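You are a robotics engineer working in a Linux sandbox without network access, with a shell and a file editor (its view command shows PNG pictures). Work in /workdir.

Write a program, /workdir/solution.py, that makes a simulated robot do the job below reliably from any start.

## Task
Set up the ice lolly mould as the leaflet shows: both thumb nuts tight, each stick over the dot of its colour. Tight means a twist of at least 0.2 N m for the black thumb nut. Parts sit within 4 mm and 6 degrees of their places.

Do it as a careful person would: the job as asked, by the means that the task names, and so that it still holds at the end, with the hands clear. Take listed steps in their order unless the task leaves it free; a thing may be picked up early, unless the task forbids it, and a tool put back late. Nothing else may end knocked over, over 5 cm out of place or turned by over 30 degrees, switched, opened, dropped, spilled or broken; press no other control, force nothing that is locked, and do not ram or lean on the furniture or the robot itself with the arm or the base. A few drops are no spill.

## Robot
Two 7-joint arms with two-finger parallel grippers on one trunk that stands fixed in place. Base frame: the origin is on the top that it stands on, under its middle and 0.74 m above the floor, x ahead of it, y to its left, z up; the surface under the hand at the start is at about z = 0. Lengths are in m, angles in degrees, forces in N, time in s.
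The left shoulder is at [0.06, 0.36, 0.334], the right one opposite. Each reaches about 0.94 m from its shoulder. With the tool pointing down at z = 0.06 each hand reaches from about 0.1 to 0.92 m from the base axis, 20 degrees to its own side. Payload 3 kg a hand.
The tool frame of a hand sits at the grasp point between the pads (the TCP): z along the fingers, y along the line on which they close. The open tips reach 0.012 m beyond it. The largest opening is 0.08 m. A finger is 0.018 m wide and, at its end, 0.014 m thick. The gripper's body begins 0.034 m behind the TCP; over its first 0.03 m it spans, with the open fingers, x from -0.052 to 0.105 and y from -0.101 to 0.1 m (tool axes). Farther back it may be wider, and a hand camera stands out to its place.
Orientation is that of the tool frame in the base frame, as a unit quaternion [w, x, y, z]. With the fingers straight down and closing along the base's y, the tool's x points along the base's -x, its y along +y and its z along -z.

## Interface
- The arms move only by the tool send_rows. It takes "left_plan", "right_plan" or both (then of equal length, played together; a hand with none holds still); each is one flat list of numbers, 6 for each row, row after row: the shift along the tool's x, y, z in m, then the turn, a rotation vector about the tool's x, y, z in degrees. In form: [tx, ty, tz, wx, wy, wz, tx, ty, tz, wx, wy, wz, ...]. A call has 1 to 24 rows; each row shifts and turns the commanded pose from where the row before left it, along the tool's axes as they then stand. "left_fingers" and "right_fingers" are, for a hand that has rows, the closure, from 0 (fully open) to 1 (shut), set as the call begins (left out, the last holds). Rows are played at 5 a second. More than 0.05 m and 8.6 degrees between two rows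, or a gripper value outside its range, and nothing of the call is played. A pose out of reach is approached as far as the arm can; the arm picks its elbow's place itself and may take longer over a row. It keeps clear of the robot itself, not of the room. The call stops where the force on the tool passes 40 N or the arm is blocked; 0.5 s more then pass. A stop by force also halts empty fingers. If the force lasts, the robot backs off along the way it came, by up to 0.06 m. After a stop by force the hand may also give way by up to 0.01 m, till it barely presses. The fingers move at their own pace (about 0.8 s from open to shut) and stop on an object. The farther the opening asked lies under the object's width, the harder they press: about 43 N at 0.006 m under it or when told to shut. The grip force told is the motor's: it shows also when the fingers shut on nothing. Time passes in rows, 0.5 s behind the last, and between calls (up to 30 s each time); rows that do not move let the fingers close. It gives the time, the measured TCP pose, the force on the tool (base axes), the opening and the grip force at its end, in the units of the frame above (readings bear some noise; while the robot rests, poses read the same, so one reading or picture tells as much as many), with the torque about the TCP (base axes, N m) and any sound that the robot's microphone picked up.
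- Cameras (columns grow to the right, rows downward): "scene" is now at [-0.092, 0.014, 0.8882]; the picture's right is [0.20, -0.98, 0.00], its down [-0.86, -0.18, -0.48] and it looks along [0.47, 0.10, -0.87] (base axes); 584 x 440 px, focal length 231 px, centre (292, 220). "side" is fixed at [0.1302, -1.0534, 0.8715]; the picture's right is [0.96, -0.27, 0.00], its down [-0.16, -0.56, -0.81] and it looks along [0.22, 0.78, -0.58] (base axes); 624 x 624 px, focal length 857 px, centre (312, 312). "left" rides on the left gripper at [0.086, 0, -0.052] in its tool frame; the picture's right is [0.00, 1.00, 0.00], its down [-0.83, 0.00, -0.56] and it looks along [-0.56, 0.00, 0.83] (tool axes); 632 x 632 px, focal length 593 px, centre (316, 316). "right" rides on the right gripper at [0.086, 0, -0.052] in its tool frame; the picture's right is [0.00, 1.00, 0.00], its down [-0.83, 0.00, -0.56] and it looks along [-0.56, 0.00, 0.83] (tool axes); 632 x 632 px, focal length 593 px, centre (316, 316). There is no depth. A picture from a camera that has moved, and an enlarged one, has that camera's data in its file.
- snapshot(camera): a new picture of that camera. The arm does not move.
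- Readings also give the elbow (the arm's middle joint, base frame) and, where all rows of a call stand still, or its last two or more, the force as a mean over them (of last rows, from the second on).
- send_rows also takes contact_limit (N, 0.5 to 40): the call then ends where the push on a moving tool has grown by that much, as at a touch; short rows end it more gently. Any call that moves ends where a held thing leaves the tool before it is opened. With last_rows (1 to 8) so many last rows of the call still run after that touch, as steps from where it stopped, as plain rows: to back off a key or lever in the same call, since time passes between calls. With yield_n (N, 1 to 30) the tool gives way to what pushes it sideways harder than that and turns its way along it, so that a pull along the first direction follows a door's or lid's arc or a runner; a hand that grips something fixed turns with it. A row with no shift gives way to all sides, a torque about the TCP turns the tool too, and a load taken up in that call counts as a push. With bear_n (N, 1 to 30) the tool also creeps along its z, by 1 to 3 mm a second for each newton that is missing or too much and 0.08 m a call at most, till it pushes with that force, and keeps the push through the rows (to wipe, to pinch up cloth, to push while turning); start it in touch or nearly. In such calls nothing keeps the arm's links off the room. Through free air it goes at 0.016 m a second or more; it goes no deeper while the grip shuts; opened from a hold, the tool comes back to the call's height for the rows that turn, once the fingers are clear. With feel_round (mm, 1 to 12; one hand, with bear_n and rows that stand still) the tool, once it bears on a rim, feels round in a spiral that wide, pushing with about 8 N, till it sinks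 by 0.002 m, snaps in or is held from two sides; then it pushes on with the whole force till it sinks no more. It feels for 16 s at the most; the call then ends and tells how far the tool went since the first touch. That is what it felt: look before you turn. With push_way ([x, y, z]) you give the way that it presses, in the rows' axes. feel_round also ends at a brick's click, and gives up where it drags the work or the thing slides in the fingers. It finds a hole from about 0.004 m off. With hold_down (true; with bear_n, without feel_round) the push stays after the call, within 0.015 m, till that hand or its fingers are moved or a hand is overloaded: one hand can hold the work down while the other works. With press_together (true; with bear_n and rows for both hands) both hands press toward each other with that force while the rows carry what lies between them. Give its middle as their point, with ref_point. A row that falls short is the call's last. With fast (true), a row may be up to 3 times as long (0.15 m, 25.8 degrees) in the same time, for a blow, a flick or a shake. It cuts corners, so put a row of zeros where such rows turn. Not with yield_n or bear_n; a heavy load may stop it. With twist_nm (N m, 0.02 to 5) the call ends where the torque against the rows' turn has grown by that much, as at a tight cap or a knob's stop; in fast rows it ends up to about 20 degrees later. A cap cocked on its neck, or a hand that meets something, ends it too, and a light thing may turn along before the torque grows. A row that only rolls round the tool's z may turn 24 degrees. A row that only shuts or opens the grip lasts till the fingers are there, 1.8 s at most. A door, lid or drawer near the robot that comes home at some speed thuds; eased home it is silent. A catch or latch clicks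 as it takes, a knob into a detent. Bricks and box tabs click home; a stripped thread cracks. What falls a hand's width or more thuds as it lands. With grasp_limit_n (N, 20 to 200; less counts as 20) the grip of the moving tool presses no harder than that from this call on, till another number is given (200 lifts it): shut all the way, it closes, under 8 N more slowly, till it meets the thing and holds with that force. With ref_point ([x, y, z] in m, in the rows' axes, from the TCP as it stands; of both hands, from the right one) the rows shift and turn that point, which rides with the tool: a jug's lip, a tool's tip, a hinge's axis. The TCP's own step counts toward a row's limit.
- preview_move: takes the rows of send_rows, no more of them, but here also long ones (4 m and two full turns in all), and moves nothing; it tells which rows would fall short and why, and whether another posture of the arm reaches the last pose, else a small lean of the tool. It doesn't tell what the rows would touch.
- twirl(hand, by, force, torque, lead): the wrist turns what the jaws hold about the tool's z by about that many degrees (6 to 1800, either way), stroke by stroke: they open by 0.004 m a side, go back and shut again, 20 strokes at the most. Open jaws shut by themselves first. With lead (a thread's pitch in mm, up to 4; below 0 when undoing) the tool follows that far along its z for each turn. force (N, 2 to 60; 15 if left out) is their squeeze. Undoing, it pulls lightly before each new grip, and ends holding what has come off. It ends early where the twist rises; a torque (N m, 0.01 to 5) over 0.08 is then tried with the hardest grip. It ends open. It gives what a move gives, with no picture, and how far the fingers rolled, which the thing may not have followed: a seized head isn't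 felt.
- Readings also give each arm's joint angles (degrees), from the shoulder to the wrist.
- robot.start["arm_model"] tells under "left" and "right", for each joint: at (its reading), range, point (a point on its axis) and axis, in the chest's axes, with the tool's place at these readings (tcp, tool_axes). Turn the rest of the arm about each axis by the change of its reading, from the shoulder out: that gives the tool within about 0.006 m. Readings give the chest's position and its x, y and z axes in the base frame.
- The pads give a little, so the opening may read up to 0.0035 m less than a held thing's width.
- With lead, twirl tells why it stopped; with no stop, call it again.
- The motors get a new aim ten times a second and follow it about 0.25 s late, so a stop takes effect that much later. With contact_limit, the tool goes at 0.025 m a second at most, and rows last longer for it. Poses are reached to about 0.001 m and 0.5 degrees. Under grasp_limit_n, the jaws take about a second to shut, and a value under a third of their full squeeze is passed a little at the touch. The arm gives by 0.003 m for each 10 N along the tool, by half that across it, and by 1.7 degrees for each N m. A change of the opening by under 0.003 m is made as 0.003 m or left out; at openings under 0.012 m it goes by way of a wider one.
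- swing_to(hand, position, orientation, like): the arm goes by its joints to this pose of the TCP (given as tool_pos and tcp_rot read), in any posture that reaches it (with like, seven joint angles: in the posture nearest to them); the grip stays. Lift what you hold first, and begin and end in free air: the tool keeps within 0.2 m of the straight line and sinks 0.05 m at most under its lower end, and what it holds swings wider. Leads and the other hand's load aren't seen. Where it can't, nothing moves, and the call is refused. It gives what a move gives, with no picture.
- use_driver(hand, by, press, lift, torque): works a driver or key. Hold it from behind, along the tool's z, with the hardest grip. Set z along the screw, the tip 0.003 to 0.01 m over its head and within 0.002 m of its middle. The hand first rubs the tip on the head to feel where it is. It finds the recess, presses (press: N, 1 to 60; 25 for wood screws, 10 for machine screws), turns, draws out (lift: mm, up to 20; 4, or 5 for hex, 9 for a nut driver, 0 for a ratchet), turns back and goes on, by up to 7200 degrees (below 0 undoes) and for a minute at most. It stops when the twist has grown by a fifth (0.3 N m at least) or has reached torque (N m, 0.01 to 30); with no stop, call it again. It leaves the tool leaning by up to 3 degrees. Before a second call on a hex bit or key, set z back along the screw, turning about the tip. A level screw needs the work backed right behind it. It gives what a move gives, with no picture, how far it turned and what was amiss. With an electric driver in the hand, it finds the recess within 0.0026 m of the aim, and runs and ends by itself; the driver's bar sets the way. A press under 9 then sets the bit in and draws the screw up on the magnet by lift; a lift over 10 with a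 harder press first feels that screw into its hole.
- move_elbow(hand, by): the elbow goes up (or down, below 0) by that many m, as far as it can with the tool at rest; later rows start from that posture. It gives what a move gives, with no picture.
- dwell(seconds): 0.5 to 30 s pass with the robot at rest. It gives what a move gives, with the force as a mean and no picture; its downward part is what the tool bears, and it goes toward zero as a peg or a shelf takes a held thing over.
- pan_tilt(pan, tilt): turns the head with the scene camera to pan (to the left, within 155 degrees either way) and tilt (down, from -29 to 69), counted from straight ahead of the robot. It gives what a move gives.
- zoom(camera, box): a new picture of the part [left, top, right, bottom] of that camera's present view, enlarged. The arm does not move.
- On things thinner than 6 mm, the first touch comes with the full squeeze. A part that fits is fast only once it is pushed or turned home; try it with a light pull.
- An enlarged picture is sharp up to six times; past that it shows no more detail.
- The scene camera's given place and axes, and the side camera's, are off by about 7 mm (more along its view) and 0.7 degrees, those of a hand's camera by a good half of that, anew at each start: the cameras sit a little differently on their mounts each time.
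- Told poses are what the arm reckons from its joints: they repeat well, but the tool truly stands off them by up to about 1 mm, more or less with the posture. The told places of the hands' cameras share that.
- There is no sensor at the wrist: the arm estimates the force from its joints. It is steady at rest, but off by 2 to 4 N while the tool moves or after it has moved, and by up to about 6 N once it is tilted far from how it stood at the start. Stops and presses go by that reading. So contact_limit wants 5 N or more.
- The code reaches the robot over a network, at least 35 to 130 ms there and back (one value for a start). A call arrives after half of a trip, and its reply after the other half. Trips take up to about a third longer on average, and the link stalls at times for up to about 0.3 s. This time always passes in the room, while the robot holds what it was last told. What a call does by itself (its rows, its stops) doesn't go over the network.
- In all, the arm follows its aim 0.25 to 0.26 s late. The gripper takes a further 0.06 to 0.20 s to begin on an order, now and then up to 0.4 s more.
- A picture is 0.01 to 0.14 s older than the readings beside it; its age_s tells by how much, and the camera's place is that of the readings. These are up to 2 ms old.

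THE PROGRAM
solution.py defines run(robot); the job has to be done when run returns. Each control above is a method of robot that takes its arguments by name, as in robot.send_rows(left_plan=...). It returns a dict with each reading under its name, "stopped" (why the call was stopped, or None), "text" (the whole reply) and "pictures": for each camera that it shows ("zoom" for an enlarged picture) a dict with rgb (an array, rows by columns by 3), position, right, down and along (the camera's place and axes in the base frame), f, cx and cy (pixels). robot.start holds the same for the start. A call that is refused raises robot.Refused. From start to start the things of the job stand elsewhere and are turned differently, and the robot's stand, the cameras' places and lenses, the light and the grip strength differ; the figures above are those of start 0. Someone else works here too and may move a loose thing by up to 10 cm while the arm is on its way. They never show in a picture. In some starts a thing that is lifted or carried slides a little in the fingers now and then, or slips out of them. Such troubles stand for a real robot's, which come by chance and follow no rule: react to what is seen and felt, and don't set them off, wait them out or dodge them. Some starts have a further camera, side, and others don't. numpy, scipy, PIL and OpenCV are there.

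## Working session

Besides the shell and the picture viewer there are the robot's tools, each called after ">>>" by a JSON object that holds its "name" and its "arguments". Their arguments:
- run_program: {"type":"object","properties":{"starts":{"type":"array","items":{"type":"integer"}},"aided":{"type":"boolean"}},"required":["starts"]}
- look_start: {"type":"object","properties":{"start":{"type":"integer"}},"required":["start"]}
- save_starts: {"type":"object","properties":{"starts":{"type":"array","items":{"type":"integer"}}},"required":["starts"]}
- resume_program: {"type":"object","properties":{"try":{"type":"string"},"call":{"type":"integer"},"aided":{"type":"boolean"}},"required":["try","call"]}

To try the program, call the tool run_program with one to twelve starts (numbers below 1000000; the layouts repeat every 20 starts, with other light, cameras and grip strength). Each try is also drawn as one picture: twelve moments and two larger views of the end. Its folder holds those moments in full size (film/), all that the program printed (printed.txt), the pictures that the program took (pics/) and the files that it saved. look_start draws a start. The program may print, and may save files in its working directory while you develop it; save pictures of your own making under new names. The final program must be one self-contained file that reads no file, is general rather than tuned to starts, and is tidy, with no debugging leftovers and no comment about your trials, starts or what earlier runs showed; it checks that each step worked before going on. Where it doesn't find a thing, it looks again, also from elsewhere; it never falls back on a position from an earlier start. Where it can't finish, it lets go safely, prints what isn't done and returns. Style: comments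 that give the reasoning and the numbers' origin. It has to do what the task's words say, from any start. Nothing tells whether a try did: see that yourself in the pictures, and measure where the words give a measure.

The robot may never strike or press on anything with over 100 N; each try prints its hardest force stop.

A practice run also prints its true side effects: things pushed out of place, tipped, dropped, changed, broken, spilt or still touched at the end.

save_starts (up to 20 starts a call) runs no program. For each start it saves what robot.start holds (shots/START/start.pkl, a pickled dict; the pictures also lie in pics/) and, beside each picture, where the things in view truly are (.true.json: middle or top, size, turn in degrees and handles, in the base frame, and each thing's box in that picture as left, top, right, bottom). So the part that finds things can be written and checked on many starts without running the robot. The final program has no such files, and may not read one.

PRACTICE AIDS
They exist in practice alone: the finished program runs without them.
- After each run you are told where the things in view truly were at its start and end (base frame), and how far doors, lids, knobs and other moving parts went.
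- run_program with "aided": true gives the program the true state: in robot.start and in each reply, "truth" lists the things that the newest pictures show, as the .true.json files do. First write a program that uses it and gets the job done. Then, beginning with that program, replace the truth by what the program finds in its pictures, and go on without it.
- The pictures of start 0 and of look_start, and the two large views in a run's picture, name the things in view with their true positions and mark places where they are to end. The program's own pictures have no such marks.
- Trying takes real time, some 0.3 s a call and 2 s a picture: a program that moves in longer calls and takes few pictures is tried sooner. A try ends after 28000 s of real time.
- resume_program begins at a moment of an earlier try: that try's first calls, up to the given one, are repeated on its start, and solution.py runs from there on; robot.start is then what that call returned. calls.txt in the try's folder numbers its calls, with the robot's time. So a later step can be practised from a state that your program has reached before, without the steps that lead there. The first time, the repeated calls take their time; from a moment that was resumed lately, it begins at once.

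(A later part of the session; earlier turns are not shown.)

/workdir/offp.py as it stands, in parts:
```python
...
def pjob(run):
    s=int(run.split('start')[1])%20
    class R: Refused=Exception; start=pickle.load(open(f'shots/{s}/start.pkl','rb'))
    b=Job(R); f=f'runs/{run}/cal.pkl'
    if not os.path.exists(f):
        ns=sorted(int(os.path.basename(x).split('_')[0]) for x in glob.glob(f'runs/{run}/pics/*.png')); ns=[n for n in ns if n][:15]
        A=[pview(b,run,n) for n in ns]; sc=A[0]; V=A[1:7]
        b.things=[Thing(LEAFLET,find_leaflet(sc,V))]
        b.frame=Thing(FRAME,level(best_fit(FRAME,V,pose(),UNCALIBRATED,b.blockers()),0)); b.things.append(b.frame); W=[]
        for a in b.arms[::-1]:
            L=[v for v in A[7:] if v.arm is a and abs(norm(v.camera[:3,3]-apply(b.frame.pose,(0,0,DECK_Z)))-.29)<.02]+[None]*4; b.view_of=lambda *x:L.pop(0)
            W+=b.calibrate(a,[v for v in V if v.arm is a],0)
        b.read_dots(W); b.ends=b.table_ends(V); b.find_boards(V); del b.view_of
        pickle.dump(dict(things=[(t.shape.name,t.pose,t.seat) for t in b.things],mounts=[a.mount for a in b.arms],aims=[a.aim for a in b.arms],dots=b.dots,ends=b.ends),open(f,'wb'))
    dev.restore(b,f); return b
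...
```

```bash
cd /workdir; cat src/p7_job.py
```

```text
# ---------------------------------------------------------------- the job

LEAD = 1.25             # mm a turn: the studs are M8
TORQUE = 0.32           # N m: the 0.2 asked for, and a margin for the arm's estimate
SQUEEZE = 26            # N: the jaws then yield at 0.36 N m; the loose frame stands 0.5
NUT_Z = BAR_Z + NUT.depth
NO_PLAN = (np.inf, None, None)      # a plan: its cost, the way to the part and the way on


def better(*plans):
    return min(plans, key=FIRST)


def shortlist(shape, ways, rest, taking=False):
    """A few of the ways that suit a rest, each with its stance: the first three, and
    the first of each other arm and lean, since one kind may find no place at all."""
    chosen, kinds = [], set()
    for way in ways:
        kind = way.arm, round(way.grip.lean / 45)
        where = stance(shape, way.grip, rest, taking) if len(chosen) < 3 or kind not in kinds else None
        if where is not None:
            chosen.append((way, where))
            kinds.add(kind)
    return chosen[:6]


class Job(Handler):
    def __init__(self, robot):
        super().__init__(robot)
        self.tight = []
        self.tried = []         # the remedies used since the last step that worked

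    def transfer(self, thing, pickup, seat):
        """The best plan that takes a part to a seat with one grip."""
        clutter = self.clutter(but=[thing])
        best = NO_PLAN
        for grip, arm in itertools.product(GRIPS[thing.shape], [arm for arm in self.arms if not (arm.held and arm.askew)]):
            up = 2 * grip.cost < best[0] - 0.5 and pickup(arm, grip)
            down = up and up.cost + grip.cost < best[0] - 0.5 and self.way_in(arm, grip, thing, seat, clutter)
            if down:
                best = better(best, (up.cost + down.cost, up, down))
        return best

    def detour(self, thing, pickup, seat=None):
        """The best plan that takes a part to a spare place; if a seat is given, to one from
        which it can be taken on to that."""
        shape, clutter = thing.shape, self.clutter(but=[thing])
        holds = list(itertools.product(self.arms, GRIPS[shape]))
        ups = cheapest(pickup(*hold) for hold in holds)
        holds = [(arm, grip) for arm, grip in holds if ups and seat and (shape is not NUT or grip.at[1, 1] == 1)]
        onward = cheapest(self.way_in(*hold, thing, seat, clutter) for hold in holds)

        def best_at(place, options, spread):
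            pairs = [(way, self.way(way.arm, way.grip, thing, place @ where, spread, clutter))
                     for way, where in options]
            return better(NO_PLAN, *((a.cost + b.cost, a, b) for a, b in pairs if b))

        for k, rest in enumerate(RESTS[shape] + [None] * (not seat)):
            # A cup or nut may have to be righted in stages, from rest to handier rest.
            stages = [Way(10 + grip.cost, arm, grip) for arm, grip in holds if onward and shape in (CUP, NUT)
                      and any(stance(shape, grip, handier) is not None for handier in RESTS[shape][:k])]
            firsts, seconds = shortlist(shape, ups, rest), shortlist(shape, onward + cheapest(stages), rest, True)
            places = self.spare_places(shape, firsts[0][1], clutter) if firsts and (seconds or not seat) else []
            best = NO_PLAN
            for count, place in enumerate(places):
                cost, up, down = best_at(place, firsts, RELEASE)
                if cost < best[0]:
                    best = better(best, (cost + (best_at(place, seconds, SPREAD)[0] if seat else 0), up, down))
                if count > 48 and best[1]:
                    break
            if best[1]:
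                return best
        return NO_PLAN

    def put_aside(self, thing, pickup=None, seat=None):
        """Take a part to a spare place.  False if there is no way to."""
        _, up, down = self.detour(thing, pickup or self.pickups(thing), seat)
        if up:
            log('DETOUR', thing.shape.name, up.arm.side, round(up.cost, 1), round(down.cost, 1), up.grip.lean, bool(seat), fmt(up.grip.at), fmt(thing.pose), fmt(down.where))  #DEV
            self.pick_up(thing, up)
            self.set_down(down)
            self.put_frame_back()
        return bool(up)

    def obstacles(self, thing, others):
        """The fewest of the others that must go for a hand to get at a part; none if that won't do."""
        def helps(gone):
            return self.in_reach(thing, thing.pose, self.clutter(but=[thing, *gone]))

        if not helps(others):
            return []
        for other in others[::-1]:
            rest = [one for one in others if one is not other]
            others = rest if helps(rest) else others
        return others

    def on_stud(self, stud):
        """The pose for a nut grip that meets the head at every height: the tips stay 0.003 m over the bar."""
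        return self.frame.pose @ pose(STUDS[stud], 0, NUT_Z + 0.001)

    def straddle(self, stud, way):
        """Centre the open fingers over a stud by eye, and bring them down round it."""
        self.see_base(self.frame, [way.arm.look()])
        start = self.on_stud(stud) @ way.grip.tool
        way.arm.line(raised(start, 0.02))
        if not way.arm.line(start, 0.02, touch=8):
            raise Trouble("the fingers met something on the way to the stud")

    @contextlib.contextmanager
    def frame_at(self, where):
        """Plan as if the frame stood elsewhere."""
        old = self.frame.pose
        self.move_frame(where)
        yield
        self.move_frame(old)

    def pull(self, stud, goal):
        """Draw the frame to a pose by a stud, or by the nut on it.  False if there is no way to."""
        def ways(holds):
            clutter, knob = self.clutter(but=self.seated(NUT)), Thing(NUT, self.on_stud(stud))
            return cheapest(self.way(arm, grip, knob, knob.pose, RELEASE, clutter) for arm, grip in holds)

        with self.frame_at(goal):
            ends = {(way.arm, way.grip): way for way in ways(
                (arm, grip) for arm in self.arms for grip in GRIPS[NUT] if grip.cost < 1.5 and not tilt(grip.at))}
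        starts = ways(ends)
        if not starts:
            return False
        way = min(starts, key=lambda way: way.cost + ends[way.arm, way.grip].cost)
        arm = way.arm
        log('PULL', stud, arm.side, way.grip.lean, fmt(way.grip.at), fmt(self.frame.pose), fmt(goal))  #DEV
        arm.fingers(way.grip.width + RELEASE)
        self.travel(arm, way.joints)
        self.straddle(stud, way)
        arm.fingers(0)
        hold = inv(self.frame.pose) @ arm.aim
        for _ in range(3):      # lifted a little, the near foot doesn't catch
            if arm.line(raised(goal @ hold, 0.002), 0.02, touch=20):
                break
        self.move_frame(level(arm.aim @ inv(hold), 0))
        arm.fingers(way.grip.width + RELEASE)
        arm.line(raised(arm.aim, 0.03), 0.05)
        arm.line(ends[arm, way.grip].top)
        self.see_base(self.frame, [arm.look()])
        return True

    def shift_frame(self, thing, into_reach=False):
        """Draw the frame, for a while, away from a part that lies beside it.  False if there is no way to."""
        def gap(where):     # from the frame's middle line; beyond 0.15 m it is no longer in the hand's way
            return min(0.15, outside(FRAME.box[None] * (1, 0, 1), apply(inv(where), [thing.centre]))[0])

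        old = self.frame.pose
        around = self.clutter(but=[thing, self.frame, *self.seated()])
        # A pull along the frame shifts it, and one across turns it round the other stud.
        moves = [(stud, old @ move) for (stud, x), size in itertools.product(enumerate(STUDS), (1, -1, 0.6, -0.6))
                 for move in (pose(0.04 * size), pose(-x, yaw=16 * size) @ pose(x))]
        for stud, goal in sorted(moves, key=lambda move: -gap(move[1])):
            if gap(goal) > gap(old) + 0.01 and load_room(FRAME, goal, around) > 0.004:
                with self.frame_at(goal):
                    helps = not into_reach or self.in_reach(thing, thing.pose, self.clutter(but=[thing]))
                if helps and self.pull(stud, goal):
                    self.pulls.append((stud, old))
                    self.find_again(thing)
                    return True
        return False

    def put_frame_back(self):
        """Undo the pulls, as far as no part lies in the way."""
        loose = self.clutter(but=set(self.things) - set(self.loose()))
        while self.pulls and not self.held() and load_room(FRAME, self.pulls[-1][1], loose) and any(
                self.park(posture) and self.pull(*self.pulls[-1]) for posture in PARKED):
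            self.pulls.pop()

    def look_under_frame(self, shape):
        """Draw the frame off each of its quarters in turn, till a missing part shows there."""
        for x, y in grid((-0.05, 0.05), (-0.03, 0.03)):
            self.shift_frame(Thing(shape, self.frame.pose @ pose(x, y) @ RESTS[shape][0]))
            if self.loose(shape):
                return True
            self.put_frame_back()
        return False

    def make_room(self, things, seats=()):
        """Where no hand gets at parts or their seats, move them, or else what is in the way."""
        places = [thing.centre for thing in things] + [seat.pose[:3, 3] for seat in seats]
        # The hand reaches 0.15 m from its fingers, and clears what is under 0.03 m high.
        gaps = {other: cdist(places, points).min() for other in self.loose() if other not in things
                and (points := apply(other.pose, other.shape.skin))[:, 2].max() > 0.03}
        others = sorted((other for other in gaps if gaps[other] < 0.15), key=gaps.get)
        fallen = [other for other in others if tilt(other.pose) > 10]
        astray = [thing for thing in self.loose() if thing in things
                  and (tilt(thing.pose) > 10 or thing.shape not in STICKS.values())]
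        # Each remedy with what it applies to, and how often it is worth trying.  The sure ones come first.
        remedies = [(self.park, [posture for posture in PARKED if posture is not self.rest], 1),
                    (self.put_aside, self.held() or astray, 2),
                    (functools.partial(self.sweep, into_reach=True), astray, 4),
                    (functools.partial(self.shift_frame, into_reach=True), astray, 2),
                    (self.put_aside, (other for thing in astray for other in self.obstacles(thing, others)), 4),
                    (self.put_aside, fallen, 3),
                    (self.shift_frame, astray, 3),
                    (self.sweep, astray, 4),
                    (self.put_aside, others, 3)]
        for i, (remedy, cases, limit) in enumerate(remedies[:2 if self.held() else None]):
            if self.tried.count(i) < limit and any(map(remedy, cases)):
                # Once anything has been moved, the idle arm's other posture is worth a new try.
                self.tried = [k for k in self.tried if k or not i] + [i]
                return
        raise Trouble(f"no hand gets at the {things[0].shape.name}")

    def advance(self, shape):
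        """Seat one part of a shape, or else bring one to a better place."""
        save(self)  #DEV
        things, seats = self.held() or self.loose(shape), self.seats(shape)
        if not things:
            self.tried.append(shape)
            if self.tried.count(shape) == 2 and self.look_under_frame(shape):
                return
            raise Trouble(f"no loose {shape.name} was found")
        for thing, seat in itertools.product(self.loose(shape), seats):
            if shape is not NUT and is_at(shape, thing.pose, seat.pose, seat.deep) and self.ease_home(thing, seat):
                return
        pickups = [self.pickups(thing) for thing in things]
        plans = [[self.transfer(thing, pickup, seat) for seat in seats] for thing, pickup in zip(things, pickups)]
        # Pair all parts and seats, so that an easy move doesn't use up a part that a hard seat needs.
        costs = np.array([[min(plan[0], 30) for plan in row] for row in plans])
        for i, j in sorted(zip(*linear_sum_assignment(costs)), key=lambda pair: costs[pair]):
            _, up, down = plans[i][j]
            if up:
                log('PLAN', shape.name, up.arm.side, round(up.cost, 1), round(down.cost, 1), up.grip.lean, down.short, seats[j].index, fmt(up.grip.at), fmt(things[i].pose))  #DEV
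                self.pick_up(things[i], up)
                self.insert(seats[j], down)
                self.leave_seated(seats[j], down)
                return
            # A stick that has lain is held by its edges, with the hand leaning along the bar.
            # Where there is no room for that, it is first stood up in the tray.
            slots = self.tray_slots() if shape in STICKS.values() and (self.held() or tilt(things[i].pose) > 10) else []
            _, up, down, slot = better(NO_PLAN + (None,), *(self.transfer(things[i], pickups[i], slot) + (slot,)
                                                            for slot in slots))
            if up:
                log('TRAY', shape.name, up.arm.side, round(up.cost, 1), round(down.cost, 1), up.grip.lean, fmt(up.grip.at), fmt(things[i].pose))  #DEV
                self.pick_up(things[i], up)
                self.insert(slot, down)
                self.let_go(down)
                return
            if any(self.put_aside(things[i], pickups[i], seat) for seat in [seats[j], *slots]):
                return
        self.make_room(things, seats)

    def leave_seated(self, seat, way):
        """Let a part go and see that it has gone home; in doubt, from several sides."""
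        thing = way.arm.held
        self.let_go(way)
        if is_at(thing.shape, find_seated(thing.shape, seat.pose, [way.arm.look()], seat.deep), seat.pose):
            thing.pose, thing.seat = seat.pose, seat.index
        else:
            self.find_again(thing)

    def ease_home(self, thing, seat):
        """Take a part that hangs in its seat by its high end and feel it down.  False if no hand gets at it."""
        clutter = self.clutter(but=[thing])
        ways = cheapest(self.way(arm, grip, thing, thing.pose, RELEASE, clutter, seat.deep + 0.01)
                        for arm in self.arms for grip in GRIPS[thing.shape] if abs(grip.lean) <= 30)
        if not ways:
            return False
        way = min(ways, key=lambda way: way.cost - 1000 * (thing.pose @ way.grip.at)[2, 3])
        arm, goal = way.arm, thing.pose @ way.grip.tool
        log('EASE', arm.side, fmt(way.grip.at))  #DEV
        arm.fingers(way.grip.width + RELEASE)
        self.travel(arm, way.joints)
        arm.barred.append(goal)         # if it does no good, another grip may
        self.descend(arm, way.low, [thing])
        if not arm.line(goal, 0.02, touch=8):
            raise Trouble(f"the fingers met something on the way to the {thing.shape.name}")
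        arm.fingers(0)
        arm.held, arm.grip, arm.grasp = thing, way.grip, way.grip.tool
        arm.taken = arm.look()
        self.feel_in(arm, 2)
        self.leave_seated(seat, way)
        return True

    def plan_strokes(self, nut):
        """The way to stand plumb over a nut, and how far the hand can roll there in one go."""
        clutter, where, plan = self.clutter(but=[nut]), self.on_stud(nut.seat), NO_PLAN
        for way in cheapest(self.way(arm, grip, nut, where, SPREAD, clutter)
                            for arm in self.arms for grip in GRIPS[NUT] if not grip.cost):
            # Strokes are as long as the wrist and the room for the hand's camera allow.
            poses = [where @ way.grip.tool @ pose(yaw=roll) for roll in range(0, 151, 15)]
            for stroke in (150, 105, 75, 45):
                if way.cost + 500 / stroke < plan[0]:
                    cost = self.reach(way.arm, poses[:1 + stroke // 15], 0.04, clutter)[0]
                    plan = better(plan, (way.cost + 500 / stroke + cost, way, stroke))
        plan[1] and log('TIGHTEN', plan[1].arm.side, round(plan[0], 1), plan[2], plan[1].joints.round())  #DEV
        return plan[1:]

    def wind(self, nut, way, stroke):
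        """Turn stroke by stroke, till the twist rises or the hand has dragged the frame aside."""
        arm, start = way.arm, way.arm.aim
        for _ in range(1200 // stroke):
            arm.line(start)
            stopped = arm.call("twirl", hand=arm.side, by=stroke, torque=TORQUE, lead=LEAD)["stopped"]
            arm.aim = arm.tool
            if arm.gap < way.grip.width + 0.004:    # where it has no room, it ends with the jaws shut
                arm.fingers(way.grip.width + SPREAD)
            if stopped and "nothing" in stopped:
                self.lose(nut)
                raise Trouble("the thumb nut is not on its stud")
            if stopped and "rose to the torque" not in stopped and "too hard" not in stopped:
                arm.barred += [way.low @ pose(yaw=roll) for roll in range(-30, 31, 15)]
                raise Trouble(f"the thumb nut could not be turned: {stopped}")
            if stopped or norm((arm.tool - start)[:2, 3]) > 0.0025:
                return

    def wrench(self, way):
        """Turn a nut on with the jaws as a torque wrench; True once it forces them apart.

        The arm's own torque readings are off by up to 0.2 N m, but the opening is exact.
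        The head is an octagon, 0.002 m wider over its corners, with sides of 0.0103 m.  So
        it takes over 0.2 N m to lift even the weakest jaws (20 N) off its flats, and with
        the pads' friction 0.014 m times their squeeze.
        """
        arm, start, least = way.arm, way.arm.aim, np.inf
        for _ in range(2):      # going back by one side, the jaws meet the head as they left it
            arm.line(start)
            arm.fingers(0, SQUEEZE)
            for roll in range(5, 46, 5):
                least = min(least, arm.gap)
                arm.line(start @ pose(yaw=roll))
                log('WRENCH', roll, arm.gap, arm.read("finger_force"), arm.read("ft_torque")[2])  #DEV
                if forced := arm.gap > least + 0.0013:
                    break
            arm.fingers(way.grip.width + SPREAD)
            if forced:
                break
        return forced

    def tighten(self, nut):
        """Run a nut down its stud until it is tight."""
        save(self)  #DEV
        way, stroke = self.plan_strokes(nut)
        if not way:
            self.make_room([nut])
            return
        arm = way.arm
        arm.fingers(way.grip.width + SPREAD)
        self.travel(arm, way.joints)
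        # From the lead-in to the bar it is 8 mm, or 6.4 turns: two rounds, if none is cut short.
        for _ in range(12):
            self.straddle(nut.seat, way)
            self.wind(nut, way, stroke)
            arm.line(raised(arm.aim, 0.04), 0.06)
            # Off the stud's axis, dragging the frame raises the twist too.  So centre anew.
            self.straddle(nut.seat, way)
            tight = self.wrench(way)
            arm.line(raised(arm.aim, 0.04), 0.06)
            if tight:
                view = arm.look()
                nut.pose[2, 3] = NUT_Z
                self.see_base(self.frame, [view])
                self.confirm(nut, [view])
                self.tight.append(nut)
                return
        arm.barred.append(way.low)
        raise Trouble("the thumb nut does not get tight")

    def confirm(self, thing, views):
        """Check by eye that a seated part is in its place."""
        if not is_at(thing.shape, find_seated(thing.shape, thing.pose, views), thing.pose):
            self.lose(thing)
            raise Trouble(f"the {thing.shape.name} does not sit in its place")

    def last_look(self):
        """Check the whole mould from both sides.  The nuts keep the bar on, and the bar the cups in."""
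        middle = apply(self.frame.pose, (0, 0, BAR_Z))
        arm = min(self.arms, key=lambda arm: abs(norm(middle - arm.shoulder) - 0.5))
        views = [self.view_of(arm, middle, heading(self.frame.pose) + side, 0.31) for side in (90, -90)]
        views = [view for view in views if view] or self.overhead()
        self.see_base(self.frame, views)
        for thing in self.seated(NUT, *STICKS.values()):
            self.confirm(thing, views)

    def undone(self):
        """What is left to do, in the leaflet's order, each with the step that does it."""
        left = []
        for shape, count in COUNTS.items():
            if shape is NUT:
                left += [("a thumb nut is not tight", self.tighten, nut)
                         for nut in self.seated(NUT) if nut not in self.tight]
            left += [(f"a {shape.name} is not in its place", self.advance, shape)] * (count - len(self.seated(shape)))
        return left

    def lift(self, arm):
        """Bring a hand up from among the things, in short steps that the arm can make."""
        if not arm.held and arm.read("finger_force") > 5:
            arm.fingers(arm.gap + RELEASE)
        clutter = self.clutter()
        for _ in range(5):
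            if arm.aim[2, 3] > CARRY_Z + (arm.held.shape.depth if arm.held else 0):
                return
            up = above(arm.aim, 0.035)
            steps = [up, arm.aim @ pose(z=-0.035), pose(*0.025 * unit(up[:2, 3] - arm.shoulder[:2])) @ up]
            steps.sort(key=lambda step: self.reach(arm, [step], arm.gap, clutter)[1] is None)
            arm.line(next(filter(arm.can_go, steps), arm.aim), 0.05)

    def work(self):
        """Do step after step.  After a trouble, look again and go on from what is seen."""
        surveys, troubles, fewest, fresh = 0, [], np.inf, False
        # Without a trouble there are 17 steps; a detour adds one.
        for _ in range(80):
            try:
                if not fresh:
                    self.robot.tag = 'review' if self.ends else 'survey'  #DEV
                    for arm in self.arms:
                        self.lift(arm)
                    if self.ends:
                        self.review()
                    else:
                        surveys += 1
                        self.survey(surveys - 1)
                fresh = False
                if not self.undone():
                    self.robot.tag = 'last'  #DEV
                    return self.last_look()
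                _, step, what = self.undone()[0]
                for thing in self.held():
                    if thing.shape is not what:     # it was taken up only to make room
                        step, what = self.put_aside, thing
                self.robot.tag = getattr(what, 'name', 'twirl').split()[-1]  #DEV
                step(what)
                fresh = True
                if len(self.undone()) < fewest:
                    troubles, fewest, self.tried = [], len(self.undone()), []
                    for arm in self.arms:
                        arm.barred.clear()
                    self.put_frame_back()
                    self.park(PARKED[0])
            except Trouble as trouble:
                print(f"Trouble: {trouble}.")
                log('TROUBLE', trouble)  #DEV
                if isinstance(trouble, Slip):
                    self.lose(trouble.thing)
                elif str(trouble) in troubles:      # the same once more: the next try must go another way
                    for arm in self.arms:
                        arm.barred.append(arm.aim)
                troubles.append(str(trouble))
                if len(troubles) > 9:       # in a row, with nothing gained
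                    return None

    def leave(self):
        """Put down what is still held, and take the hands away."""
        for arm in sorted(self.arms, key=lambda arm: not arm.held):
            for _ in range(3):
                with contextlib.suppress(Trouble):
                    self.lift(arm)
                    if arm.held:
                        self.put_aside(arm.held)
        with contextlib.suppress(Trouble):
            self.put_frame_back()
        for arm in self.arms:
            with contextlib.suppress(Trouble):
                if not arm.held:
                    self.travel(arm, self.rest)


def run(robot):
    job = Job(robot)
    try:
        job.work()
    finally:
        job.leave()
    left = [text for text, _, _ in job.undone()]
    print("Not done: " + "; ".join(left) + "." if left else "The mould is set up, and both nuts are tight.")
```

```bash
cd /workdir; cat > endm.py <<'E'
"""endm.py NNN: the last close picture of each try, cropped round the mould -> v/a.png (first six), v/b.png"""
import sys,glob,json,cv2,numpy as np,os
runs=sorted(glob.glob(f'runs/{sys.argv[1]}_start*'))
tiles=[]
for r in runs:
    fs=sorted(glob.glob(r+'/pics/*.png'),key=lambda f:int(os.path.basename(f).split('_')[0]))
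    fs=[f for f in fs if 'scene' not in f][-2:]
    row=[]
    for f in fs:
        im=cv2.imread(f)[::-1,::-1][190:470].copy()
        cv2.putText(im,r.split('_')[-1]+' '+os.path.basename(f)[:-4],(2,14),0,.5,(0,0,255)); row.append(im)
    tiles.append(np.hstack(row))
for k,n in enumerate('abc'):
    if tiles[4*k:4*k+4]: cv2.imwrite(f'v/{n}.png',np.vstack(tiles[4*k:4*k+4]))
E
python3 endm.py 032
```

```text
(no output)
```

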